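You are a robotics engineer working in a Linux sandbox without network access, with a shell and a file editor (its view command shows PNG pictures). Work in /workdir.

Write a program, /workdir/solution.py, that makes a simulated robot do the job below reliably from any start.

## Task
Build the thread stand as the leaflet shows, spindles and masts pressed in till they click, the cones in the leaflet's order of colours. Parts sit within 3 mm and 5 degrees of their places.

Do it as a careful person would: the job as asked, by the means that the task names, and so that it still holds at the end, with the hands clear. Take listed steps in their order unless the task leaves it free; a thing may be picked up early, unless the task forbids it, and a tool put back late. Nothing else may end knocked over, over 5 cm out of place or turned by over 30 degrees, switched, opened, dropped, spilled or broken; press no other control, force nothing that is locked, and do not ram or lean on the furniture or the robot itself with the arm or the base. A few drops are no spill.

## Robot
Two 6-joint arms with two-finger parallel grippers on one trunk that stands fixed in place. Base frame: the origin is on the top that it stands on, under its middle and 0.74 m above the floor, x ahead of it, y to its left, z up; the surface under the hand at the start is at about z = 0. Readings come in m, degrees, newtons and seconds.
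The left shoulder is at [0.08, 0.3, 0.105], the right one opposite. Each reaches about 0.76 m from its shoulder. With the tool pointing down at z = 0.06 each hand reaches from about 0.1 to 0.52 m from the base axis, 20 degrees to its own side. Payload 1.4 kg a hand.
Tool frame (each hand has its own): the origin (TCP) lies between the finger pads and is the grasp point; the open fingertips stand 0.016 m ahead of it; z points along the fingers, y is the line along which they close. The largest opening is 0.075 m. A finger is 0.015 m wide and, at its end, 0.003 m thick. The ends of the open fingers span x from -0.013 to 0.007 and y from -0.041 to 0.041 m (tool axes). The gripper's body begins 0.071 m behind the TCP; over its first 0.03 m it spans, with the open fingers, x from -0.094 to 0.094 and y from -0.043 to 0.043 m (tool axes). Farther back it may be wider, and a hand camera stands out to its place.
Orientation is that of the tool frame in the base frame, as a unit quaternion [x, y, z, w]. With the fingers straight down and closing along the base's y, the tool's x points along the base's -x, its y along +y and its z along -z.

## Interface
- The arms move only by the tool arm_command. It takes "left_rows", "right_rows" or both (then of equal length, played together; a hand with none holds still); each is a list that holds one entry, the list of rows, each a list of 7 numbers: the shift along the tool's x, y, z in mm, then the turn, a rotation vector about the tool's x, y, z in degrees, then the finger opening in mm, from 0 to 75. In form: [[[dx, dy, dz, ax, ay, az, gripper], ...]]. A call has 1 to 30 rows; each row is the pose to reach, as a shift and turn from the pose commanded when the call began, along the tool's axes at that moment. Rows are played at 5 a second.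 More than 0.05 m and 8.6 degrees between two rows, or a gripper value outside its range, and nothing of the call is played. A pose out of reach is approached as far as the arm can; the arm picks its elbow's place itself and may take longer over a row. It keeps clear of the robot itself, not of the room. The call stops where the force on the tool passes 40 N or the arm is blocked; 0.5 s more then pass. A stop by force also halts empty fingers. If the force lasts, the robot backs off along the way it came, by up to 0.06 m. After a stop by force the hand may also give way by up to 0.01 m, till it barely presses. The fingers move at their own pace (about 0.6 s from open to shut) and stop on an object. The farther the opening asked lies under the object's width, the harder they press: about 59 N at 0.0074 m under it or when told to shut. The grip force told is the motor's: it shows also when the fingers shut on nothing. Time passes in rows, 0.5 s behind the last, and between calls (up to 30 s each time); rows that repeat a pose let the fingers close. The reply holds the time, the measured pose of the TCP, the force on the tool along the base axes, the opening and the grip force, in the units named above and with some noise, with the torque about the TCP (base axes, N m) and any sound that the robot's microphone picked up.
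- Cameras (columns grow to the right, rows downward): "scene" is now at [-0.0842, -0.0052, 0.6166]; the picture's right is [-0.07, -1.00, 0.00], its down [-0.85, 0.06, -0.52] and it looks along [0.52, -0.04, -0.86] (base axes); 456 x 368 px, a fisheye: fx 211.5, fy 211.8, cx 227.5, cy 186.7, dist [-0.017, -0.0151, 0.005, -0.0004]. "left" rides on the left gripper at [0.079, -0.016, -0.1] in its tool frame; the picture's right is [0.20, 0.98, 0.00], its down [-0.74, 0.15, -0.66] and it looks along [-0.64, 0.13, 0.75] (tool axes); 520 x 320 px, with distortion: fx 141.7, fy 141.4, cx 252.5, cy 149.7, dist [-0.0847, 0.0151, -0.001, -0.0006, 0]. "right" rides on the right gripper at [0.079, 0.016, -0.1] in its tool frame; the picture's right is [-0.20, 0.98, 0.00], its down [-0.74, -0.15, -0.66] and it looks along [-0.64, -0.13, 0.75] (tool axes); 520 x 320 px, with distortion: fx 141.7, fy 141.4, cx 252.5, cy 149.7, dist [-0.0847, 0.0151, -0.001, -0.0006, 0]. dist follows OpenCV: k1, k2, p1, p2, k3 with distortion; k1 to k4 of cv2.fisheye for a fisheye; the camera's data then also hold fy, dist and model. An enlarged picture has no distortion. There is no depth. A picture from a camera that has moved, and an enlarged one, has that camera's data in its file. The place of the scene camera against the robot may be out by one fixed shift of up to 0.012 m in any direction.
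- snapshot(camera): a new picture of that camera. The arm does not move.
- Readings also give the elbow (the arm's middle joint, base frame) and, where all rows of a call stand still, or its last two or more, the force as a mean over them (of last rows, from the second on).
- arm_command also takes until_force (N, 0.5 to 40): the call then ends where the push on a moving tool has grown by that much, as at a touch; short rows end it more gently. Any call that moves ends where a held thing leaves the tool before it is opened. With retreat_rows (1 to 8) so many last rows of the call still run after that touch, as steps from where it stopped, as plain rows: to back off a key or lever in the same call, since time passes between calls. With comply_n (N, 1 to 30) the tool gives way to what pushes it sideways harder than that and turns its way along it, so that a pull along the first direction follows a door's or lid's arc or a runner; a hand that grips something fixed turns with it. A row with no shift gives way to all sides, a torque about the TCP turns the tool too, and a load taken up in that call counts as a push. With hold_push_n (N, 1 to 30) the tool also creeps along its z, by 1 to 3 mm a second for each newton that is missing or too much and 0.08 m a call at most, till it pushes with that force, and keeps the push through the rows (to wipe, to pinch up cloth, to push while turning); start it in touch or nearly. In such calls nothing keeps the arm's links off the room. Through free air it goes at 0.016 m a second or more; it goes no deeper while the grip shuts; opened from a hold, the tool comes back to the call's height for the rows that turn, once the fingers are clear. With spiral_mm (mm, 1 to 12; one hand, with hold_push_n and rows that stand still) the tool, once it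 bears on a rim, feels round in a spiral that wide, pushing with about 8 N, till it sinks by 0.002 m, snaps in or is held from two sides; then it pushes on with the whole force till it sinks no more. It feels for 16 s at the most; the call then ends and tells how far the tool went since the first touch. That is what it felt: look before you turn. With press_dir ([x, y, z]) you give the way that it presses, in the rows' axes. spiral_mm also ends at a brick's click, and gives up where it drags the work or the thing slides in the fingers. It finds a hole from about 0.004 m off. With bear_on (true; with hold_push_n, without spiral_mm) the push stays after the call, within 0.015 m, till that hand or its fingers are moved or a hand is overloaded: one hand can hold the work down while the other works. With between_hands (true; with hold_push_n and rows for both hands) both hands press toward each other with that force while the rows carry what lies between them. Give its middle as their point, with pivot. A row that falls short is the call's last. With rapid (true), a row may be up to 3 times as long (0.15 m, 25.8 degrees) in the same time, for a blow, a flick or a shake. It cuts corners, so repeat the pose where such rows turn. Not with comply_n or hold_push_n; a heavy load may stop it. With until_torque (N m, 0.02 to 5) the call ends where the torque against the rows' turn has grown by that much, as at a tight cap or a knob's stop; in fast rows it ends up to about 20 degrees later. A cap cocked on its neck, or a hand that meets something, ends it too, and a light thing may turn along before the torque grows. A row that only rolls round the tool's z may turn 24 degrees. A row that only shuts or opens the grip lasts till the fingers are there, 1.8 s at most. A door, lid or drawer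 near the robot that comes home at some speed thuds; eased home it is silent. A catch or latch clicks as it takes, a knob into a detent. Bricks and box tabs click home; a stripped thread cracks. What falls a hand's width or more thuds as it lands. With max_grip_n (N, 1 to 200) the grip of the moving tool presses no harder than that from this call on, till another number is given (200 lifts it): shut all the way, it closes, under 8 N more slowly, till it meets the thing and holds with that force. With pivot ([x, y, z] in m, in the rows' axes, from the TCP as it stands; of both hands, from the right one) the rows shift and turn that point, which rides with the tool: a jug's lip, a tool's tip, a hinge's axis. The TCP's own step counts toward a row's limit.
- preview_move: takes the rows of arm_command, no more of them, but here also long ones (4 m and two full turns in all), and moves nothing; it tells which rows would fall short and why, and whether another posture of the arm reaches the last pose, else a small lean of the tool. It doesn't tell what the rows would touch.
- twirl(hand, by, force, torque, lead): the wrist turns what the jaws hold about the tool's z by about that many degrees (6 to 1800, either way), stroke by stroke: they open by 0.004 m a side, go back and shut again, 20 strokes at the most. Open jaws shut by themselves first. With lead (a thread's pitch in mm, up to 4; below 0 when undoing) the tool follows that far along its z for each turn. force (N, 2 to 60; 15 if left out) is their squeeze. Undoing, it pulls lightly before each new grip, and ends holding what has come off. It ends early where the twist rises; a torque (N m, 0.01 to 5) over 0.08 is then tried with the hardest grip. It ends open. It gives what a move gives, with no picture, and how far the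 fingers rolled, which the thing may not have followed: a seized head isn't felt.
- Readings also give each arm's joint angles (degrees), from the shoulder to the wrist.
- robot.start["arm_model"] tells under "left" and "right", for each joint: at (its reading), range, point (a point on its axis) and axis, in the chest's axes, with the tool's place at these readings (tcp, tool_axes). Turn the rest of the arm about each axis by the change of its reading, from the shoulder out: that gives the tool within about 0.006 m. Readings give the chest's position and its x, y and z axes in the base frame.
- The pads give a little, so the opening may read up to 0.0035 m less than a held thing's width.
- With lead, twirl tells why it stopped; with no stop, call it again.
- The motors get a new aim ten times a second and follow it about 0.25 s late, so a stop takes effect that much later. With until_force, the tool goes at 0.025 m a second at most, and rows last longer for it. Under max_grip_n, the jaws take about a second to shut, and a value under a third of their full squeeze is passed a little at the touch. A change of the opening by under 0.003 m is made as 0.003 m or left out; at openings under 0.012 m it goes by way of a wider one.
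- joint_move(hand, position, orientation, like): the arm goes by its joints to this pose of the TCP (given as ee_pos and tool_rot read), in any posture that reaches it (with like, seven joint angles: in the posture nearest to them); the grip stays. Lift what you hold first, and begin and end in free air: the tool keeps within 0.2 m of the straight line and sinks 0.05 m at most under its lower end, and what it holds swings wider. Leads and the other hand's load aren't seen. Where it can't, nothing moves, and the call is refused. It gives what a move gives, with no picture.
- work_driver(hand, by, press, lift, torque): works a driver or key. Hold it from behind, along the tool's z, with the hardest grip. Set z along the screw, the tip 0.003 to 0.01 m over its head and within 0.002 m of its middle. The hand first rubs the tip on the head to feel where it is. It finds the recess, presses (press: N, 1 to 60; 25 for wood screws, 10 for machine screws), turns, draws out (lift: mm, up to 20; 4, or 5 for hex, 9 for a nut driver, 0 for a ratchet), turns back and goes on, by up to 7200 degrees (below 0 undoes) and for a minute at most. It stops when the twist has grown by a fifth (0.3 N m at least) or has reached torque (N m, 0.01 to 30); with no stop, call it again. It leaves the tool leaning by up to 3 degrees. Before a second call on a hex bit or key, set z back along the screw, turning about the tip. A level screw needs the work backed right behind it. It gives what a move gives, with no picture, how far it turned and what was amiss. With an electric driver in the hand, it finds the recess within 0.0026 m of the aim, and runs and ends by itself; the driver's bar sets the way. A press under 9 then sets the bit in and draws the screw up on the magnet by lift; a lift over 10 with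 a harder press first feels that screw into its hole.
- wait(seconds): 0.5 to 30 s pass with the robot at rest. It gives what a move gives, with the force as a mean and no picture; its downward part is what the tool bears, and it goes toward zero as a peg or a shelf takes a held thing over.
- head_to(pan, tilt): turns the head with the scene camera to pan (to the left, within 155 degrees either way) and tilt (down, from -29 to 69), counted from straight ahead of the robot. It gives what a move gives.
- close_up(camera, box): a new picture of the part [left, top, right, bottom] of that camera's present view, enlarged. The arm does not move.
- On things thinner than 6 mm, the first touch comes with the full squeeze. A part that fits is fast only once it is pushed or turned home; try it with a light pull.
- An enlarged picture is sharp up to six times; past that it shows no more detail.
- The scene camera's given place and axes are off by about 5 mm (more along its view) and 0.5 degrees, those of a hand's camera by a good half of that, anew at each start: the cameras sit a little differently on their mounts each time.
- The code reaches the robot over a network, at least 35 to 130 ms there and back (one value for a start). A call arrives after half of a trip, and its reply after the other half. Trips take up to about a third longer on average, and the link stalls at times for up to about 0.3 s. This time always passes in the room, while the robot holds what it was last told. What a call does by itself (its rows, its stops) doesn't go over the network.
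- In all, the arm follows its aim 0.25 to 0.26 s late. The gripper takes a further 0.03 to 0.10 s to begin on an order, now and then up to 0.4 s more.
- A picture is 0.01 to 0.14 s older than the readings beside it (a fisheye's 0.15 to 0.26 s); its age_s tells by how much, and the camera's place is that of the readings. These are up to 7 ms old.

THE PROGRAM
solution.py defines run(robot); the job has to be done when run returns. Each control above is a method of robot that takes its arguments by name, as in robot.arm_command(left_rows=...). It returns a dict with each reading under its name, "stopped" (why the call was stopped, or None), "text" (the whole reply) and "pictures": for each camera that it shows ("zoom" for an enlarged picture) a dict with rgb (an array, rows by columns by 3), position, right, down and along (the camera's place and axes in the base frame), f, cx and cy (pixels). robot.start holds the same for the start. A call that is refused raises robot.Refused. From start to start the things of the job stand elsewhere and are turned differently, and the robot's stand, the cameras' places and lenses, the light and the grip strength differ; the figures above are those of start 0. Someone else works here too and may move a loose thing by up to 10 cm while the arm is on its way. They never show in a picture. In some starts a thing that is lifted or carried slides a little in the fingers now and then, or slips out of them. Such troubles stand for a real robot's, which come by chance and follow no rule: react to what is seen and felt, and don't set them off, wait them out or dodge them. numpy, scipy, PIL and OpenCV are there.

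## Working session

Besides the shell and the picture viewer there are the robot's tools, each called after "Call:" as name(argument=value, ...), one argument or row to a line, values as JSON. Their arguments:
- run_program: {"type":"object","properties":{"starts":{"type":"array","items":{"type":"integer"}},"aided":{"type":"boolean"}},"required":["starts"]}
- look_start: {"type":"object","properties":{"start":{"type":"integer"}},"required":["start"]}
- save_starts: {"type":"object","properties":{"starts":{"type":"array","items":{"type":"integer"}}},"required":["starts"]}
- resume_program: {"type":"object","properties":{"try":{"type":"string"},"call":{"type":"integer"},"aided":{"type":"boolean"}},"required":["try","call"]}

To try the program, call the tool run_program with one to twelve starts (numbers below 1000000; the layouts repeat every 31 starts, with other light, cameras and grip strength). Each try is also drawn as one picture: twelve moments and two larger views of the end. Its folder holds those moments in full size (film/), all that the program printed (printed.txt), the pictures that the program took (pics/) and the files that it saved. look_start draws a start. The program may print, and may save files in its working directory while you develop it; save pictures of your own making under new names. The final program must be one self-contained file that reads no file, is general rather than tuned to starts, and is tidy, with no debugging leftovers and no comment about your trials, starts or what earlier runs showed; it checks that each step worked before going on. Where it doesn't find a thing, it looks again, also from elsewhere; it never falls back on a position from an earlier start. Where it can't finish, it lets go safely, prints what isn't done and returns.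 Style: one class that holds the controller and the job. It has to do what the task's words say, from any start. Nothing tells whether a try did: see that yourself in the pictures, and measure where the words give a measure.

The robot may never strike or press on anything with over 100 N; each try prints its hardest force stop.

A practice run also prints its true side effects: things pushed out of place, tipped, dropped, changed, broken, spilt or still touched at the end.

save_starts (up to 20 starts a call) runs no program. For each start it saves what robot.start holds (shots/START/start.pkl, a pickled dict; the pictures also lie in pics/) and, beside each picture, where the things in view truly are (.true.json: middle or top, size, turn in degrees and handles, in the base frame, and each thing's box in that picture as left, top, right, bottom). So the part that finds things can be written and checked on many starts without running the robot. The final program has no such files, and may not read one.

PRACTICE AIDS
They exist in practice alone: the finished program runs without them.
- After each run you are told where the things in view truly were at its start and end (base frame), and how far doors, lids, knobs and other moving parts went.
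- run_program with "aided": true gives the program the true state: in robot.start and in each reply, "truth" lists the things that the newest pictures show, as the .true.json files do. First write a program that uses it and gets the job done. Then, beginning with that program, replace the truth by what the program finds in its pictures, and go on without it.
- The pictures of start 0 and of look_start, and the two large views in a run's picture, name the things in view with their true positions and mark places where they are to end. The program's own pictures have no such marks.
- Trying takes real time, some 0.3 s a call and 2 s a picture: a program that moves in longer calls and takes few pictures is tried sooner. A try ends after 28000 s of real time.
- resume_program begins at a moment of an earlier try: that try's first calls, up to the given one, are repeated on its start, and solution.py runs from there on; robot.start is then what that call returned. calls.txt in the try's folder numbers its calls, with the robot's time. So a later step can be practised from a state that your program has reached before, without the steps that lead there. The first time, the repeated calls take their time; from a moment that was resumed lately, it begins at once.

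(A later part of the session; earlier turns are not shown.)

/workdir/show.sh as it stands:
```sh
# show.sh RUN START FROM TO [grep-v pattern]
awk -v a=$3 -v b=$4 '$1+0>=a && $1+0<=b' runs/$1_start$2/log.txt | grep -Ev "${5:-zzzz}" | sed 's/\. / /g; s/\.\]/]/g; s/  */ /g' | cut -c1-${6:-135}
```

```bash
cd /workdir && sh show.sh 027 217 290 345 | cut -c1-220 | head -120
```

```text
 294 settle 6 [-0.3 0 1.3]
 295 reg True [-0.2 0 -0.5] 0
 297 fit spindle d [ 0.1 0.3 -0.7] [-0.2 0.6 -0 ] m 0.68 s 0.60 dr [ 0 0 -0] nv 2 c [ 364.6 -216.2 84.9] lean 0.6 
 304 settle 7 [-0.5 0.1 0.1]
 305 reg True [-0 0.1 0 ] 0
 307 fit spindle d [ 0 -0.1 0.1] [ 0.2 -0.4 0.1] m 0.69 s 0.59 dr [ 0 -0 0] nv 2 c [ 364.3 -216.9 84.9] lean 0.8 
 308 dip [ 1.1 -0.1 4.5] -> [-1.1 -0.2 -5.6]
 309 glide [ 351.5 -226.7 98.9] err [1.1 0.1 3.8] F [ 1.1 -1 3.5] w 4.2
 310 press [-3.2 -2.3 4.7] F [-0.5 0.6 3.3] w 4.2
 311 press [-5 -3.3 -0.2] F [0.7 0.6 6.9] w 4.2
 312 TEXT ['heard: snap'] w 0.075 0.0042
 312 press [-7.4 -3.8 -2.9] F [-0.9 0.1 12.3] w 4.2
 313 press [-4.5 -2.5 -0.1] F [0.6 0 1.2] w 4.2
 314 fingers 29.2
 315 glide [ 346.7 -229.1 161.8] err [-0.7 -0.5 -1 ] F [ 0.1 -0.1 -0.5] w 29.2
 316 travel right p[ 8 -667 289] hd -98 tilt 33 err [ 1.1 -1.6 -0.1] 0.1s
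 319 insp spindle d [ 0.2 -0.2 0.8] lean 0.4 match 0.73 seen 0.68
 319 insp spindle d [0 0 0.4] lean 0.1 match 0.67 seen 0.72
 319 insp spindle d [ 0 -0.2 0.8] lean 0.3 match 0.69 seen 0.69
 319 insp spindle d [ 0 -0.3 0.8] lean 0.1 match 0.68 seen 0.70
 319 insp spindle d [-0.1 -0.6 1.3] lean 0.4 match 0.76 seen 0.69
 319 === holder black -> holder 1 4s cost 4.1 left [475 67 30] lean 4 grip 20/41 | take 0.1 p[471 71 46] hd -43 tilt 22 open 47 | put 3
 321 travel left p[450 90 115] hd -43 tilt 22 err [-1.4 5.4 -7.1] 0.2s
 322 reg True [-6.1 4.3 -1.1] 0
 324 fit holder d [ 0.2 0.1 -0.3] [-0.3 0.4 0 ] m 0.27 s 0.96 dr [ 0.5 -0.4 0.3] nv 2 c [475.5 67.2 30.1] lean 3.2 
 324 fit holder d [ 2 0.4 -4.3] [-1.2 5.9 0 ] m 0.30 s 0.95 dr [ 0.3 -0.5 0.2] nv 2 c [479.7 67.9 26.1] lean 2.4 
 324 fit holder d [ 1 0.1 -1 ] [ 0 -0.2 -0.2] m 0.30 s 0.95 dr [-0.2 -0.7 0.1] nv 2 c [480.6 68 25.1] lean 2.2 
 324 PRINT trying again: a holder is not where it was
 326 travel left p[ 8 667 289] hd 98 tilt 33 err [4.9 1.3 0.8] 0.2s
 334 fit holder d [ 0.5 -0 0 ] [0 0.1 0 ] m 0.00 s 1.00 dr [0 0 0] nv 1 c [365.3 15.4 55 ] lean 0.1 
 335 fit holder d [ 0.6 -0.1 0.1] [ 0 0.1 -0 ] m 0.00 s 1.00 dr [0 0 0] nv 1 c [365.2 -42.7 55.1] lean 0.1 
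 336 fit holder d [ 0.5 -0.1 0 ] [ 0 0.1 -0 ] m 0.00 s 1.00 dr [0 0 0] nv 1 c [ 364.8 -100.7 55 ] lean 0.1 
 337 fit holder d [-0.3 0.1 -0 ] [-0 -0.1 -0 ] m -0.00 s 1.00 dr [0 0 0] nv 1 c [ 363.7 -158.4 55 ] lean 0.1 
 338 fit holder d [-0.3 0.2 -0 ] [-0 -0.1 -0 ] m -0.00 s 1.00 dr [0 0 0] nv 1 c [ 363.5 -216.3 55 ] lean 0.1 
 339 insp spindle d [ 0.1 -0.1 0.8] lean 0.3 match 0.73 seen 0.69
 339 insp spindle d [0 0 0.4] lean 0.1 match 0.66 seen 0.72
 339 insp spindle d [ 0 -0.2 0.7] lean 0.3 match 0.69 seen 0.67
 339 insp spindle d [-0 -0.3 0.8] lean 0.1 match 0.68 seen 0.70
 339 insp spindle d [-0.1 -0.6 1.3] lean 0.5 match 0.76 seen 0.69
 339 hover right ([0.06, -0.28, 0.21], 0, 25)
 340 travel right p[ 423 -381 240] hd -0 tilt 25 err [ 0.6 -1.1 -1.5] 0.0s
 341 reg True [-0.1 -0.1 -0.1] 0
 344 hover right ([0.09, -0.15, 0.21], 70, 25)
 345 travel right p[ 454 -251 240] hd 49 tilt 34 err [ 0.1 -0.4 -1.5] 0.0s
```

```bash
cd /workdir && ls runs/027_start217 | head -20; ls runs/027_start217/dbg | head -50; ls runs/027_start217/pics | wc -l; cat debug.py | head -120
```

```text
calls.txt
dbg
dyn.pkl
film
film.png
log.txt
pics
printed.txt
solution.py
0027_001_spindle.jpg
0027_001_spindle.pkl
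0028_002_spindle.jpg
0028_002_spindle.pkl
0029_003_spindle.jpg
0029_003_spindle.pkl
0030_004_spindle.jpg
0030_004_spindle.pkl
0031_005_spindle.jpg
0031_005_spindle.pkl
0032_006_mast.jpg
0032_006_mast.pkl
0033_007_mast.jpg
0033_007_mast.pkl
0063_008_spindle.jpg
0063_008_spindle.pkl
0070_009_rack.jpg
0070_009_rack.pkl
0075_010_spindle.jpg
0075_010_spindle.pkl
0079_011_spindle.jpg
0079_011_spindle.pkl
0087_012_spindle.jpg
0087_012_spindle.pkl
0105_013_spindle.jpg
0105_013_spindle.pkl
0112_014_rack.jpg
0112_014_rack.pkl
0116_015_spindle.jpg
0116_015_spindle.pkl
0120_016_spindle.jpg
0120_016_spindle.pkl
0130_017_spindle.jpg
0130_017_spindle.pkl
0136_018_spindle.jpg
0136_018_spindle.pkl
0143_019_spindle.jpg
0143_019_spindle.pkl
0161_020_spindle.jpg
0161_020_spindle.pkl
0168_021_rack.jpg
0168_021_rack.pkl
0172_022_spindle.jpg
0172_022_spindle.pkl
0176_023_spindle.jpg
0176_023_spindle.pkl
0183_024_spindle.jpg
0183_024_spindle.pkl
0189_025_spindle.jpg
0189_025_spindle.pkl
1430


# ======== practice only
import os,time,pickle,traceback
np.set_printoptions(precision=1,suppress=True,linewidth=220)
LOG=open('log.txt','w'); os.makedirs('dbg',exist_ok=True); NC=[0]; NP=[0]; JOB=[None]; CTX=['']; DYN=[]
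def log(*a): LOG.write('%4d '%NC[0]+' '.join(' '.join(str(x).split()) if isinstance(x,np.ndarray) else str(x) for x in a)+'\n'); LOG.flush()
_print=print
def print(*a):
    log('PRINT',*a)
    if not str(a[0]).startswith(('trying','looking')): _print(*a)
ArmState.force=np.zeros(3)
class Rob:
    def __init__(s,r): s.r=r; s.start=r.start; s.Refused=r.Refused; s.truth=None
    def __getattr__(s,n):
        f=getattr(s.r,n)
        def g(**k):
            NC[0]+=1
            if NC[0]==CAP: raise RuntimeError('call cap')
            r=f(**k)
            if 'truth' in r: s.truth=r['truth']
            if 'left_force' in r:
                for a in JOB[0].arms: a.force=np.array(r[a.hand+'_force'])
            if n not in('close_up','snapshot'):
                ex=[l for l in r['text'].split('\n') if l and not l.startswith(('left_','right_','chest','head ','clock','right joints','left joints','stops so far'))]
                if ex or r['stopped']: log('   TEXT',str(ex)[:200],'w',r['left_gripper_width'],r['right_gripper_width'])
            return r
        return g
def _draw(view,thing,im,col):
    for s in thing.solids:
        p=apply(inverse(view.T)@thing.T,s.corners)
        if p[:,2].min()<0.01: continue
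        uv=view.project(apply(thing.T,s.corners))
        cv2.polylines(im,[np.round(cv2.convexHull(uv.astype(np.float32))*16).astype(np.int32)],True,col,1,cv2.LINE_AA,4)
def pack(v): return ({k:x for k,x in v.data.items() if k!='rgb'},cv2.imencode('.jpg',v.rgb,[1,98])[1],v.T,v.white,[(c.T,[s.corners for s in c.solids]) for c in v.cover])
def packt(L): return [(o.kind,o.colour,o.T) for o in L]
_fit=fit
def fit(thing,views,spread,others=(),levels=3):
    f=_fit(thing,views,spread,others,levels)
    if CTX[0]=='inspect' and levels==2: log('   insp',thing.kind,'d',(f.centre-thing.centre)*1000,'lean %.1f match %.2f seen %.2f'%(f.lean,f.match,f.seen))
    if levels==3 and views:
        ims=[]
        for v in views:
            im=v.rgb.copy(); _draw(v,f,im,(255,0,255)); c=np.zeros((456,im.shape[1],3),np.uint8); c[:im.shape[0]]=im; ims.append(c)
        NP[0]+=1; name='dbg/%04d_%03d_%s'%(NC[0],NP[0],thing.kind)
        cv2.imwrite(name+'.jpg',np.hstack(ims)[...,::-1])
        if KEEP: pickle.dump((packt([thing,f]),spread,packt(others),[pack(v) for v in views]),open(name+'.pkl','wb'))
        d=difference(f.T,thing.T); log('   fit',thing.kind,'d',d[:3]*1000,np.degrees(d[3:]),'m %.2f s %.2f'%(f.match,f.seen),'dr',f.drift*1000,'nv',len(views),'c',f.centre*1000,'lean %.1f'%f.lean,terr(f))
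    return f
KEEP=True; CAP=2500
NAMES={'spindle':'spindle','mast':'mast','holder':'cone holder','cone':'machine cone','bar':'guide bar'}
def terr(f):
    T=JOB[0].robot.truth
    if not T or not hasattr(JOB[0],'to_true'): return ''
    c=apply(JOB[0].to_true,f.centre); L=[(np.linalg.norm(np.array(t['centre'])-c),t) for t in T if t['name']==NAMES.get(f.kind)]
    if not L: return ''
    e,t=min(L,key=lambda x:x[0]); return 'TE %s %s'%(' '.join(str((c-t['centre'])*1000).split()),t['tilt']) if e<0.04 else 'TE none'
def wrapm(name,pre=None,post=None):
    f=getattr(Job,name)
    def g(s,*a,**k):
        if pre: pre(s,*a,**k)
        t=time.process_time()
        r=f(s,*a,**k)
        if post: post(s,r,time.process_time()-t,*a,**k)
        return r
    setattr(Job,name,g)
def hd(T): return 'p%s hd %.0f tilt %.0f'%(' '.join(str((T[:3,3]*1000).round()).split()),heading(T[:3,2]),angle_between(T[:3,2],-UP))
def true_base(T):
    b=[t for t in T or [] if t['name']=='stand base']
    return pose([*b[0]['centre'][:2],0.03],turn(UP,b[0]['yaw']+90))@pose([0.0087,0,0]) if b else None
def pbase(s,r,t):
    tb=true_base(s.robot.truth or s.robot.start.get('truth'))
    if tb is not None: s.to_true=tb@inverse(s.base)
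    log('base',s.base[:3,3]*1000,heading(s.base[:3,0]))
wrapm('find_base',post=pbase)
wrapm('calibrate_mount',post=lambda s,r,t,a:log('mount',a.hand,(a.mount-a.given_mount)[:3,3]*1000))
wrapm('read_leaflet',post=lambda s,r,t:log('colours',r))
wrapm('search',post=lambda s,r,t,o,a,k,c,n:[log('found',f.kind,f.colour,f.centre*1000,'lean %.0f match %.2f seen %.2f'%(f.lean,f.match,f.seen),terr(f)) for f in r])
wrapm('search_rods',pre=lambda s,a:B0.update(l=list(s.loose)),post=lambda s,r,t,a:[log('found',f.kind,f.centre*1000,'lean %.0f'%f.lean,terr(f),'%.0fs'%t) for f in s.loose if not any(f is o for o in B0['l'])])
wrapm('glimpses',post=lambda s,r,t,a:[log('glimpse',a and a.hand,f.kind,f.centre*1000,'lean %.0f match %.2f seen %.2f'%(f.lean,f.match,f.seen),terr(f),'%.0fs'%t) for f in r[:6]])
wrapm('rack_hangs',post=lambda s,r,t,a:log('  hangs',r))
_rested=rested
def rested(rod,views,*a):
    r=_rested(rod,views,*a)
    if len(views)>1: log('   rested',r.centre*1000,'lean %.0f m %.2f'%(r.lean,r.match),terr(r))
    return r
def pplan(r): return 'cost %.1f %s %s lean %.0f grip %.0f/%.0f | take %.1f %s open %.0f | put %.1f %s'%(r.cost,r.arm.hand,' '.join(str((r.part.centre*1000).round()).split()),r.part.lean,angle_between(r.grip.T[:3,2],-UP),r.grip.T[2,3]*1000,r.take.cost,hd(r.take.T),r.take.opening*1000,r.put.cost,hd(r.put.T))
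wrapm('choose',post=lambda s,r,t,sl:log('=== ',r.part.kind,r.part.colour,'->',r.put.slot.name,'%.0fs'%t,pplan(r)))
wrapm('regain_step',pre=lambda s,a:a.in_step or log('  resync',a.hand))
wrapm('hover',pre=lambda s,a,*x:log('  hover',a.hand,x))
B0={}
wrapm('track_base',pre=lambda s,**k:B0.update(b=s.base),post=lambda s,r,t,**k:log('  track FAILED') if s.base is B0['b'] else log('  track',difference(s.base,B0['b'])[[0,1,5]]*1000) if abs(difference(s.base,B0['b'])).max()>0.0015 else None)
wrapm('register',pre=lambda s,a:B0.update(t=a.tool),post=lambda s,r,t,a:log('  reg',r,(a.tool-B0['t'])[:3,3]*1000,'%.0f'%getattr(a,'surprise',0)))
wrapm('settle',pre=lambda s,*a:B0.update(n=NC[0]),post=lambda s,r,t,a,T,P,tol:log('  settle',NC[0]-B0['n'],((apply(T,P)-apply(a.tool,P))*1000).ravel()))
def pglide(s,r,t,a,T,*x):
    P=s.guiding_points(a) if a.held else np.zeros((1,3)); log('  glide',T[:3,3]*1000,'err',((apply(a.tool,P)-apply(T,P))*1000).ravel(),'F',a.force,'w %.1f'%(a.width*1000))
wrapm('glide',post=pglide)
wrapm('travel',post=lambda s,r,t,a,T:log('  travel',a.hand,hd(T),'err',(a.tool-T)[:3,3]*1000,'%.1fs'%t))
wrapm('set_fingers',post=lambda s,r,t,a,o,**k:log('  fingers %.1f'%(a.width*1000)))
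def pdip(s,r,t,a,*x):
    log('  dip',AIMED[0],'->',offs(s,a))
def offs(s,a):
    sl,way=AIMED[1:]; P=s.guiding_points(a); return ((apply(a.tool,P)-apply(shifted(s.tool_for(a,s.base@sl.T,way.T),sl.entry*UP),P))*1000).ravel()
AIMED=[0,0,0]
def paim(s,r,t,a,sl,way,*x): AIMED[1:]=sl,way; AIMED[0]=offs(s,a)
wrapm('dip',post=pdip); wrapm('aim',post=paim)
wrapm('on_pins',post=lambda s,r,t,sl,d:log('  pins',(apply(r,MAST_HOLES)-apply(s.base@sl.T,MAST_HOLES))[:,:2].ravel()*1000))
wrapm('aim',pre=lambda s,a,sl,*x:log('  AIM',sl.name))
def ppress(s,r,t,a,*x,**k):
    import sys
    fr=sys._getframe(); names=[]
    while fr: names.append(fr.f_code.co_name); fr=fr.f_back
    DYN.append((NC[0],a.hand,joints_for(a.hand,a.command),a.q.copy(),a.sense.copy(),a.held and (a.held.kind,a.held.centre),[n for n in names if n in('settle','glide','travel','press','insert','aim','take','put','set_fingers')],a.in_step,a.force))
    if isinstance(CTX[0],Slot) and a.held: sl=CTX[0]; log('   press',(apply(a.tool,s.guiding_points(a))[0]-(s.base@sl.T)[:3,3])*1000,'F',a.force,'w %.1f'%(a.width*1000))
wrapm('play',post=ppress)
wrapm('press',pre=lambda s,a,sl,*x:CTX.__setitem__(0,sl),post=lambda *a:CTX.__setitem__(0,''))
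wrapm('stand_clear',pre=lambda s,a:CTX.__setitem__(0,''))
wrapm('inspect',pre=lambda s:CTX.__setitem__(0,'inspect'),post=lambda *a:CTX.__setitem__(0,''))
def report(job):
    r=job.robot.snapshot(camera='scene'); tb=true_base(r.get('truth'))
```

```bash
cd /workdir && cat src/70_job.py | sed -n 1,420p
```

```text
# ---------------------------------------------------------------- the job

class Hitch(Exception):
    """A step did not go as it should."""


@contextmanager
def forgiving():
    """Whatever goes wrong ends this block, and the job goes on."""
    try:
        yield
    except Exception as hitch:
        print(f'trying again: {hitch}')


@contextmanager
def shunning(arm, T):
    """If this block fails for any reason but a slip, later plans prefer other poses than T."""
    try:
        yield
    except Hitch as hitch:
        arm.shunned += [] if 'left the tool' in str(hitch) else [T] * (3 if 'reach' in str(hitch) else 1)
        raise


class Slot:
    """A place for a part: its pose in the base's frame, and how far above it the part engages."""

    def __init__(self, name, kind, T, entry=0.0, colour=None):
        self.name, self.kind, self.T, self.entry, self.colour = name, kind, T, entry, colour or COLOUR_OF[kind]
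        self.pressed = self.done = False

    def part(self, base):
        return Thing(self.kind, base @ self.T, colour=self.colour)


def stand_slots(colours):
    """The places on the stand, in the leaflet's order."""
    steps = [('spindle', SPINDLE_HOLES, -0.016, 0.016), ('holder', SPINDLE_HOLES, 0.0, 0.085),
             ('cone', SPINDLE_HOLES, 0.0045, 0.08), ('mast', MAST_HOLES, -0.016, 0.016)]
    slots = [Slot(f'{kind} {k + 1}', kind, pose(hole + height * UP), entry, colours[k] if kind == 'cone' else None)
             for kind, holes, height, entry in steps for k, hole in enumerate(holes)]
    for slot in slots:
        slot.pressed = slot.colour == 'steel'
    return slots + [Slot('the guide bar', 'bar', pose(0.134 * UP), 0.018)]


def within(misses, tolerance):
    """Whether these misses are within the tolerance sideways, and small in height."""
    return np.linalg.norm(misses[:, :2], axis=1).max() < tolerance and abs(misses[:, 2]).max() < 0.003


def parked_joints(hand):
    return np.array([98.0 * SIDE[hand], 12, 55, 80, 0, 0])


SQUEEZE = {'spindle': 200, 'mast': 200, 'holder': 25, 'cone': 20, 'bar': 40}
Lookout = namedtuple('Lookout', 'hand place yaw')
LOOKOUTS = [Lookout(hand, [x, y, 0.21], yaw) for hand, x, y, yaw in (
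    ('right', 0.06, -0.28, 0), ('right', 0.09, -0.15, 70), ('right', -0.12, -0.3, -10), ('right', -0.2, -0.1, 80),
    ('left', 0.09, 0.2, -70), ('left', 0.03, 0.3, 0), ('left', -0.15, 0.4, 30), ('left', -0.2, 0.12, -80))]
ROUNDS, REGRIP, SCENE_DOUBT = 60, 3.0, 0.0012


class Job:
    def __init__(self, robot):
        self.robot = robot
        self.arms = [ArmState(hand, robot.start) for hand in ('right', 'left')]
        self.scene = self.base = self.bench = self.rack = None
        self.fixtures = HEAD_POST + [arm_links(hand, parked_joints(hand))[0] for hand in SIDE]
        self.loose, self.slots, self.mirages = [], [], []
        self.clicked = False

    # ------------------------------------------------------------ moving

    def call(self, name, **arguments):
        reply = getattr(self.robot, name)(**arguments)
        for arm in self.arms:
            arm.update(reply)
        heard = [line for line in reply['text'].splitlines() if line.startswith('heard')]
        self.clicked |= any('snap' in line or 'click' in line for line in heard)
        return reply

    def play(self, arm, poses, **options):
        """Commands these poses, in rows short enough."""
        path = []
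        for before, T in zip([arm.command] + poses, poses):
            distance, angle = gap(before, T)
            count = int(max(distance / 0.045, angle / 8)) + 1
            path += [blend(before, T, (k + 1) / count) for k in range(count)]
        for first in range(0, len(path), 30):
            steps = [inverse(arm.command) @ T for T in path[first:first + 30]]
            rows = [np.r_[1000 * D[:3, 3], np.degrees(rotvec(D[:3, :3])), 1000 * arm.opening].tolist() for D in steps]
            try:
                reply = self.call('arm_command', **{arm.hand + '_rows': [rows]}, **options)
            except self.robot.Refused as refusal:
                raise Hitch(f'a move was refused: {refusal}')
            arm.command = path[first:first + 30][-1]
            if reply['stopped'] or 'out of reach' in reply['text']:
                self.lose_step()
                arm.halted = True
                if 'left the tool' in reply['text']:
                    arm.held = None
                raise Hitch(f"the {arm.hand} arm stopped: {reply['stopped'] or 'out of reach'}")

    def follow(self, arm, poses):
        """Takes the tool through these true poses; each joint's command leads by its friction and its load."""
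        q, commands = arm.q, []
        lead = joints_for(arm.hand, arm.command) - bearing(arm, q)
        for T in poses:
            before, q = q, arm.joints_to(T)
            lead = np.clip(np.clip(lead, -FRICTION, FRICTION) + 4 * (q - before), -FRICTION, FRICTION)
            commands.append(tool_pose(arm.hand, bearing(arm, q) + lead))
        self.play(arm, commands + commands[-1:])

    def glide(self, arm, T, step=0.012):
        """Goes straight to T."""
        start = arm.tool
        distance, angle = gap(start, T)
        count = int(max(distance / step, angle / 4)) + 1
        self.follow(arm, [blend(start, T, (k + 1) / count) for k in range(count)])

    def travel(self, arm, T):
        """Goes to T round whatever is in the way."""
        self.regain_step(arm)
        points = hand_points(arm.hand, round(1000 * max(arm.width, arm.opening)))
        if arm.held:
            points = np.vstack([points, apply(arm.held.T, arm.held.surface(0.008))])
        path = route(arm.hand, arm.tool, T, points, self.obstacles())
        self.follow(arm, [tool_pose(arm.hand, q) for q in path[1:]])

    def settle(self, arm, T, points, tolerance):
        """Brings these points of the tool where pose T has them, moving as few joints as will do."""
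        boost, last = np.zeros(6), np.zeros(6)
        weights = np.r_[np.tile([2 / tolerance, 2 / tolerance, 1000], len(points)), 170, 170, 125]
        for _ in range(8):
            now = arm.tool
            misses, twist = apply(T, points) - apply(now, points), difference(T, now)[3:]
            if within(misses, tolerance) and np.linalg.norm(twist) < np.radians(1):
                return
            _, origins, axes = arm_chain(arm.hand, arm.q)
            J = np.vstack([joint_twists(origins, axes, p)[:3] for p in apply(now, points)] + [axes.T])
            J, wanted, options = np.radians(J) * weights[:, None], np.r_[misses.ravel(), twist] * weights, []
            for use in np.array(list(product((True, False), repeat=6))[:-1]):
                step = np.zeros(6)
                step[use] = np.linalg.lstsq(J[:, use], wanted, rcond=None)[0]
                options.append((((J @ step - wanted) ** 2).sum() + ((J * JERK)[:, use] ** 2).sum(), step))
            step = min(options, key=lambda option: option[0])[1]
            way, before = np.sign(step), arm.q
            boost = np.where(way == last, boost, 0)
            idle = np.clip(joints_for(arm.hand, arm.command) - bearing(arm, before), -0.7 * FRICTION, 0.7 * FRICTION)
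            q = bearing(arm, before) + np.where(way != 0, step + way * (FRICTION + boost), idle)
            self.play(arm, [tool_pose(arm.hand, np.clip(q, JOINT_LOW, JOINT_HIGH))])
            boost, last = boost + 0.12 * ((arm.q - before) * way < 0.5 * abs(step)), way

    def set_fingers(self, arm, opening, **options):
        arm.opening = opening
        self.play(arm, [arm.command], **options)

    def lose_step(self):
        """A stop or a joint move sets the commanded poses of both arms to about the measured ones."""
        for arm in self.arms:
            arm.command, arm.in_step = arm.read.copy(), False

    def regain_step(self, arm):
        """A joint move on the spot makes this arm's commanded pose exactly known again."""
        if arm.in_step:
            return
        T = shifted(arm.read, 0.002 * UP)
        try:
            self.call('joint_move', hand=arm.hand, position=T[:3, 3].tolist(),
                      orientation=Rot.from_matrix(T[:3, :3]).as_quat().tolist())
            self.lose_step()
            arm.command, arm.in_step = T, True
        except self.robot.Refused:
            pass

    def rise(self, arm, height):
        start = arm.tool
        self.follow(arm, [tool_pose(arm.hand, raised(arm.hand, start, h)) for h in np.arange(0.01, height, 0.02)])
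        arm.halted = False

    def hover(self, arm, point, yaw, tilt):
        """Goes to a point given in the workplace's frame; the hand leans more where it has to."""
        T = pose(apply(self.bench, point), tool_axes(yaw, tilt))
        self.travel(arm, tool_pose(arm.hand, raised(arm.hand, T, 0)))
        self.register(arm)

    def park(self, arm):
        T = tool_pose(arm.hand, parked_joints(arm.hand))
        if gap(arm.tool, T)[0] > 0.04:
            self.travel(arm, T)

    # ------------------------------------------------------------ seeing

    def step(self):
        """The empty places of the leaflet's first step that is not done."""
        waiting = [slot for slot in self.slots if not slot.done]
        return [slot for slot in waiting if slot.kind == waiting[0].kind]

    def built(self):
        return [slot.part(self.base) for slot in self.slots if slot.done]

    def things(self, but=None):
        stand = [Thing('base', self.base)] + self.built() if self.base is not None else []
        return [t for t in stand + self.loose + ([self.rack] if self.rack else []) if t is not but]

    def obstacles(self, but=None):
        return self.fixtures + self.things(but)

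    def clutter(self, but=None):
        """What hides a lying rod, or might be taken for one."""
        rim = Thing('rim', self.base, BASE_RIM)
        return [t for t in self.obstacles(but) if t.kind not in ('ground', 'base', 'rack')] + [rim]

    def floor(self, P):
        """The height of what things at these places rest on."""
        supports = [Thing('mat', self.bench, [MAT]), Thing('base', self.base)] + ([self.rack] if self.rack else [])
        return np.max([t.box[1, 2] * (t.distance(P * [1, 1, 0] + MAT_Z * UP) < 0.001) for t in supports], axis=0)

    def zoom(self, arm, points, margin=0.0):
        """An enlarged picture of these points, by this arm's camera or, for None, by the scene camera."""
        wide = View(arm.lens, arm.camera_at(arm.q)[0]) if arm else self.scene
        points = np.array([p + d for p in points for d in margin * np.vstack([np.eye(3), -np.eye(3)])])
        points = points[(points - wide.eye) @ wide.T[:3, 2] > 0.5 * np.linalg.norm(points - wide.eye, axis=1)]
        if len(points) == 0:
            return None
        uv = np.clip(wide.project(points), 0, [wide.w, wide.h])
        box = np.r_[np.floor(uv.min(0)), np.ceil(uv.max(0))].astype(int)
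        if min(box[2:] - box[:2]) < 8:
            return None
        picture = self.robot.close_up(camera=arm.hand if arm else 'scene', box=box.tolist())['pictures']['zoom']
        view = View(picture, wide.T, arm.white if arm else self.scene.white)
        view.cover = list(HEAD_POST)
        for other in self.arms:
            solids = hand_solids(other.hand, other.width)
            links = arm_links(other.hand, other.q + np.degrees(other.x[:6]))
            view.cover += [Thing('robot', other.tool, solids[:7] if other is arm else solids)]
            view.cover += links[:2] if other is arm else links
        return view

    def sight(self, guess, reaches):
        """The base's pose near this guess, as the scene camera sees it, or None."""
        view = self.zoom(None, apply(guess, BASE_CORNERS), 0.015 + reaches[0])
        sighting = view and next(filter(None, (sight_base(view, guess, reach) for reach in reaches)), None)
        if sighting is None or sighting.marks < 3:
            return None

        def misses(x):
            return sighting.misses(self.scene.T, nudged(guess, np.array([x[0], x[1], 0, 0, 0, x[2]])))
        x = least_squares(misses, np.zeros(3), x_scale=0.01, loss='soft_l1', f_scale=0.4).x
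        return nudged(guess, np.array([x[0], x[1], 0, 0, 0, x[2]])) if np.median(abs(misses(x))) < 0.5 else None

    def track_base(self, far=False):
        """Finds where the base lies now; with `far` also where it has been moved a long way."""
        base = self.sight(self.base, (0.006, 0.02))
        if base is None and far:
            sighted = (self.sight(guess, (0.03,)) for guess in base_guesses(self.overview()))
            base = next((T for T in sighted if T is not None), None)
        if base is not None:
            self.base = base

    def register(self, arm):
        """Lets the hand's camera see the base, to learn where the hand truly is."""
        reach = min(0.05, 2.5 * np.linalg.norm(arm.doubts(self.base[:3, 3])) + 0.004)
        view = self.zoom(arm, apply(self.base, BASE_TOP), max(0.012, reach))
        if view is None:
            return False
        sighting = sight_base(view, self.base, reach)
        if sighting is None and 0.012 <= reach < 0.025:
            sighting = sight_base(view, self.base, 0.011)
        if not (sighting and arm.learn(arm.joints_of(view.data), sighting.view.T, sighting.information(self.base))):
            return False
        if arm.white is None:
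            arm.white = white_of(sighting.view, self.base)
        return True

    def look_at(self, part, arm=None, margin=0.025):
        """The loose part as it lies now, or None if it is not there. It also shows the arm where its hand is."""
        near, far = arm and self.zoom(arm, part.points(), margin), self.zoom(None, part.points(), 0.02)
        views, others = [view for view in (near, far) if view], self.things(part)
        if near:
            near.doubts = arm.doubts(part.centre, SCENE_DOUBT)
        found = views and (self.fit_lying_rod if part.view else self.fit_at_rest)(part, views, others)
        if not found:
            return None
        return found.at(shifted(found.T, -arm.adjust(found.centre, -found.drift, SCENE_DOUBT))) if near else found

    def fit_at_rest(self, part, views, others):
        found = fit_along(part, views, resting_spread(part, 0.005), others)
        if len(views) > 1 and (part.lean > 25 or found.match < 0.45):
            free = fit(fit(part, views, motions(0.007, 7), others), views, motions(0.003, 3), others)
            found = max(found, free, key=lambda f: f.match)
        if len(views) > 1 and part.lean > 25 and found.match < 0.45 and part.kind in ('cone', 'holder'):
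            free = fit_anyhow(part, views, others)
            found = free if free.match > 0.47 and min(t.distance(free.centre) for t in others) > 0.004 else found
        if part.kind == 'bar':
            rolled = found.turned([0, 1, 0], np.copysign(90, found.T[2, 0]))
            rolled = fit(rolled, views, resting_spread(found, 0.003), others)
            found = max(found, rolled, key=lambda f: f.match * (0.3 + np.mean([eyelet_share(v, f) for v in views])))
        return found if found.match > LEAST_MATCH[part.kind] else None

    def fit_lying_rod(self, rod, views, others):
        """The rod where the nearest view agrees with the one that it was found in, with its point where that shows."""
        found = rested(rod, [views[0], rod.view], self.obstacles(rod), self.clutter(rod))
        if found.match < LEAST_STEEL:
            return None
        spread = motions([0.001, 0.001, 0.0003], [0.3, 0.3, 1])
        found = fit_ends(found, views, spread, others, self.base)
        flipped = found.turned([1, 0, 0], 180)
        votes = rod.votes + sum(taper(view, found, others) - taper(view, flipped, others)
                                for view in (views if rod.votes else views + [rod.view]))
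        found.votes = flipped.votes = abs(votes)
        return found if votes > 0 else fit(flipped, views, spread, others)

    def search(self, overview, arm, kind, colour, count):
        """Looks closely at each patch of the colour in the overview, till `count` such parts are known."""
        part, found = Thing(kind, np.eye(4), colour=colour), []
        fixed = [t for t in self.fixtures if t.kind in ('leaflet', 'robot')]
        alike = [t for t in self.things() if t.colour == part.colour or t.kind == 'base' and kind != 'holder']
        area = Thing('area', self.bench, [OWN_AREA])
        for point in patches(overview, part.colour, 0.008, area, fixed + alike)[:count + 4] if count > 0 else ():
            if any(t.distance(point) < 0.012 for t in found):
                continue
            view = self.zoom(arm, [point], 1.3 * part.radius + 0.01)
            thing = view and identify(part, view, point, self.things() + found, self.floor)
            if self.credible(thing) and area.distance(thing.centre * [1, 1, 0]) < 0.005 and min(
                    t.distance(thing.centre) for t in self.things() + found + fixed) > 0.004:
                found.append(thing)
            if sum(t.match > 0.5 for t in found) >= count:
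                break
        return sorted(found, key=lambda t: -t.match)[:max(count, 0)]

    def overview(self, arm=None):
        return self.zoom(arm, apply(self.bench, OWN_AREA.surface(0.05)))

    def missing(self, kind, colour=None):
        """How many such parts are neither on the stand nor known to lie anywhere."""
        return (sum(slot.kind == kind and colour in (None, slot.colour) for slot in self.slots)
                - sum(thing.kind == kind and colour in (None, thing.colour) for thing in self.things()))

    def search_rack(self, overview):
        """Finds the rack, and the missing rods that stand in it."""
        before, now = self.rack, self.rack and self.look_at(self.rack)
        self.rack = None
        self.rack = now or next(iter(self.search(overview, None, 'rack', None, 1)), before)
        if before and gap(before.T, self.rack.T)[0] > 0.005:
            self.loose = [t for t in self.loose if t.kind not in RODS]
        rods = [Thing(kind, self.rack.T @ pose(socket)) for kind, socket in RACK_SOCKETS if self.rack]
        self.search_places(rods, before is not None)

    def search_stand(self):
        """Finds missing parts of the present step that have fallen into one of its places."""
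        slots = self.step()
        self.search_places([Thing(slot.kind, shifted(self.base, 0.006 * slot.pressed * UP) @ slot.T, colour=colour)
                            for slot in slots for colour in sorted({s.colour for s in slots})], True)

    def search_places(self, guesses, fallen):
        """Looks for missing parts at these poses. A rod that has fallen into a hole may lean far."""
        for part in guesses:
            if self.missing(part.kind, part.colour) > 0 and all(level_gap(t.T, part.T) > 0.01 for t in self.loose):
                view = fallen and part.kind in RODS and self.zoom(None, part.points(), 0.5 * part.height)
                if view:
                    stuck = leant(part, view, np.r_[part.T[:2, 3], self.floor(part.centre)], self.things())
                    part = stuck if stuck.match > 0.5 and self.apart(stuck) else part
                self.loose += filter(self.credible, [self.look_at(part)])

    def glimpses(self, arm):
        """What looks like a missing rod to one camera, as it goes over the workplace piece by piece."""
        rods = [Thing(kind, np.eye(4)) for kind in RODS if self.missing(kind) > 0]
        supports, known, found = self.obstacles(), self.clutter(), []
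        for rod, place in product(rods, apply(self.bench, TILES)):
            view = (arm is None or np.linalg.norm(place - arm.tool[:3, 3]) < 0.38) and self.zoom(arm, [place], 0.14)
            for guess in steel_streaks(view, place, rod, known) if view else ():
                now = rested(guess, [view], supports, known)
                now.view = view
                found += [now] if now.match > LEAST_STEEL else []
            view = arm is None and self.zoom(None, [place, place + rod.height * UP], 0.11)
            for guess in upright_streaks(view, place, rod, self.built() + self.loose, self.floor) if view else ():
                spread = motions([0.005, 0.001, 0.0003], [0.5, 0.5, 0], turn(UP, heading(guess.centre - view.eye)))
                now = fit(guess, [view], spread, self.things(), 2)
                found += [now] if now.match > 0.54 and now.seen > 0.4 else []
        return sorted(found, key=lambda t: -t.match * t.height)

    def search_rods(self, arm):
        """Looks for missing rods that lie or stand about, and checks each from elsewhere with a hand's camera."""
        for rod in self.glimpses(arm)[:6]:
            nearest = sorted(LOOKOUTS, key=lambda out: np.linalg.norm(apply(self.bench, out.place) - rod.centre))
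            for lookout in nearest[:3]:
                if self.missing(rod.kind) > 0 and self.credible(rod) and self.apart(rod):
                    other = self.look_out(lookout)
                    if rod.view is None or np.linalg.norm(rod.view.eye - apply(other.tool, other.mount[:3, 3])) > 0.08:
                        now = self.look_at(rod, other, 0.07)
                        if now and self.apart(now):
                            self.loose.append(now)
                            break
            else:
                self.mirages.append(rod)

    def apart(self, rod):
        """Whether this rod is another than those that are known."""
        return all(t.distance(rod.points(0.01)).mean() > 0.008 for t in self.things() if t.kind in RODS)

    def credible(self, part):
        """Whether this is a part, and not one that a closer look has shown to be none."""
        return part and all(t.kind != part.kind or np.linalg.norm(t.centre - part.centre) > 0.006 for t in self.mirages)

    def survey(self, arm=None):
        """Checks that the loose parts are where they were, and looks for those that are missing."""
        overview = self.overview(arm)
        if overview is None:
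            return
        for part in [t for t in self.loose if t.colour != 'steel' and arm is None]:
            now = fit(part, [overview], resting_spread(part, 0.002), self.things(part), 1)
            if now.seen > 0.3 and (now.match < 0.3 or gap(now.T, part.T)[0] > 0.006):
                self.replace(part, self.look_at(part))
        for kind, colour in [('bar', None), ('holder', None)] + [('cone', colour) for colour in THREADS]:
            self.loose += self.search(overview, arm, kind, colour, self.missing(kind, colour))
```

```bash
cd /workdir && ls runs/027_start217/dbg | grep -E '^(0324|0637|0660|0827|0865|1051).*jpg'; grep -n "left" runs/027_start217/log.txt | head -30 | cut -c1-200
```

```text
0324_041_holder.jpg
0324_042_holder.jpg
0324_043_holder.jpg
0637_082_cone.jpg
0637_083_cone.jpg
0637_084_cone.jpg
0660_090_cone.jpg
0660_091_cone.jpg
0660_092_cone.jpg
0827_129_cone.jpg
0827_130_cone.jpg
0827_131_cone.jpg
0865_137_cone.jpg
0865_138_cone.jpg
0865_139_cone.jpg
0865_140_cone.jpg
0865_141_cone.jpg
1051_191_cone.jpg
1051_192_cone.jpg
1051_193_cone.jpg
1051_194_cone.jpg
1051_195_cone.jpg
4:   6   travel left p[355. 352. 425.] hd 10 tilt 78 err [-2.5 0.7 -0.6] 0.0s
5:   7 mount left [-1.8 -0.2 1.5]
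6:   8   travel left p[ 8. 667. 289.] hd 98 tilt 33 err [2. 2.1 0.9] 0.0s
44:  44   hover left (array([-0.1,  0.1,  0.2]), np.float64(-28.211384684496593), 25)
45:  46   travel left p[285. -0. 230.] hd -28 tilt 25 err [1.6 1.6 0.3] 0.1s
47:  47   hover left (array([0. , 0.1, 0.2]), np.float64(-49.04115227773156), 35)
48:  48   travel left p[364. -51. 270.] hd -49 tilt 45 err [-1.6 0. 0.5] 0.0s
50:  49   hover left (array([ 0. , -0. ,  0.2]), np.float64(-29.777750528321413), 40)
51:  50   travel left p[ 364. -131. 230.] hd -34 tilt 49 err [1.9 1.2 1.2] 0.0s
53:  51   hover left (array([0.1, 0.1, 0.2]), np.float64(-60.31353152972907), 25)
54:  52   travel left p[415. -1. 230.] hd -55 tilt 35 err [ 0.2 -1.9 -2.1] 0.0s
56:  53   hover left (array([0. , 0.3, 0.2]), np.float64(-83.23746552403225), 15)
57:  54   travel left p[365. 199. 250.] hd -47 tilt 30 err [ -2.9 1.2 -12.2] 0.0s
59:  57   travel left p[ 8. 667. 289.] hd 98 tilt 33 err [ 0.9 -1.2 -1.2] 0.1s
267: 319 ===  holder black -> holder 1 4s cost 4.1 left [475. 67. 30.] lean 4 grip 20/41 | take 0.1 p[471. 71. 46.] hd -43 tilt 22 open 47 | put 3.2 p[363. 20. 71.] hd -70 tilt 20
268: 321   travel left p[450. 90. 115.] hd -43 tilt 22 err [-1.4 5.4 -7.1] 0.2s
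274: 326   travel left p[ 8. 667. 289.] hd 98 tilt 33 err [4.9 1.3 0.8] 0.2s
298: 370   hover left ([0.09, 0.2, 0.21], -70, 25)
299: 372   travel left p[455. 99. 240.] hd -55 tilt 37 err [-3.4 4.5 -3.2] 0.1s
302: 377   travel left p[ 8. 667. 289.] hd 98 tilt 33 err [1.8 2.4 2.4] 0.1s
436: 535 ===  holder black -> holder 5 3s cost 8.9 left [ 170. -201. 26.] lean 10 grip 55/44 | take 1.5 p[ 171. -193. 45.] hd -113 tilt 50 open 45 | put 4.3 p[ 362. -207. 74.] hd -80 tilt 55
437: 537   travel left p[ 171. -193. 115.] hd -113 tilt 50 err [1.1 1.5 0.8] 0.2s
449: 548   travel left p[ 8. 667. 289.] hd 98 tilt 33 err [ 0.1 0.3 -1.7] 0.2s
515: 619 ===  cone red -> cone 1 0s cost 1.3 left [198. 81. 54.] lean 0 grip 25/65 | take 0.0 p[196. 85. 72.] hd -59 tilt 25 open 61 | put 0.7 p[363. 20. 100.] hd -70 tilt 25
516: 619   hover left (array([-0.1,  0.1,  0.2]), np.float64(-28.211384684496593), 25)
517: 621   travel left p[285. -0. 230.] hd -28 tilt 25 err [ 0.4 1.8 -1. ] 0.1s
519: 622   hover left (array([0. , 0.1, 0.2]), np.float64(-49.04115227773156), 35)
520: 623   travel left p[364. -51. 270.] hd -49 tilt 45 err [-2.3 -1.7 0.1] 0.0s
522: 624   hover left (array([ 0. , -0. ,  0.2]), np.float64(-29.777750528321413), 40)
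523: 625   travel left p[ 364. -131. 230.] hd -34 tilt 49 err [2.8 2.1 2.3] 0.0s
```

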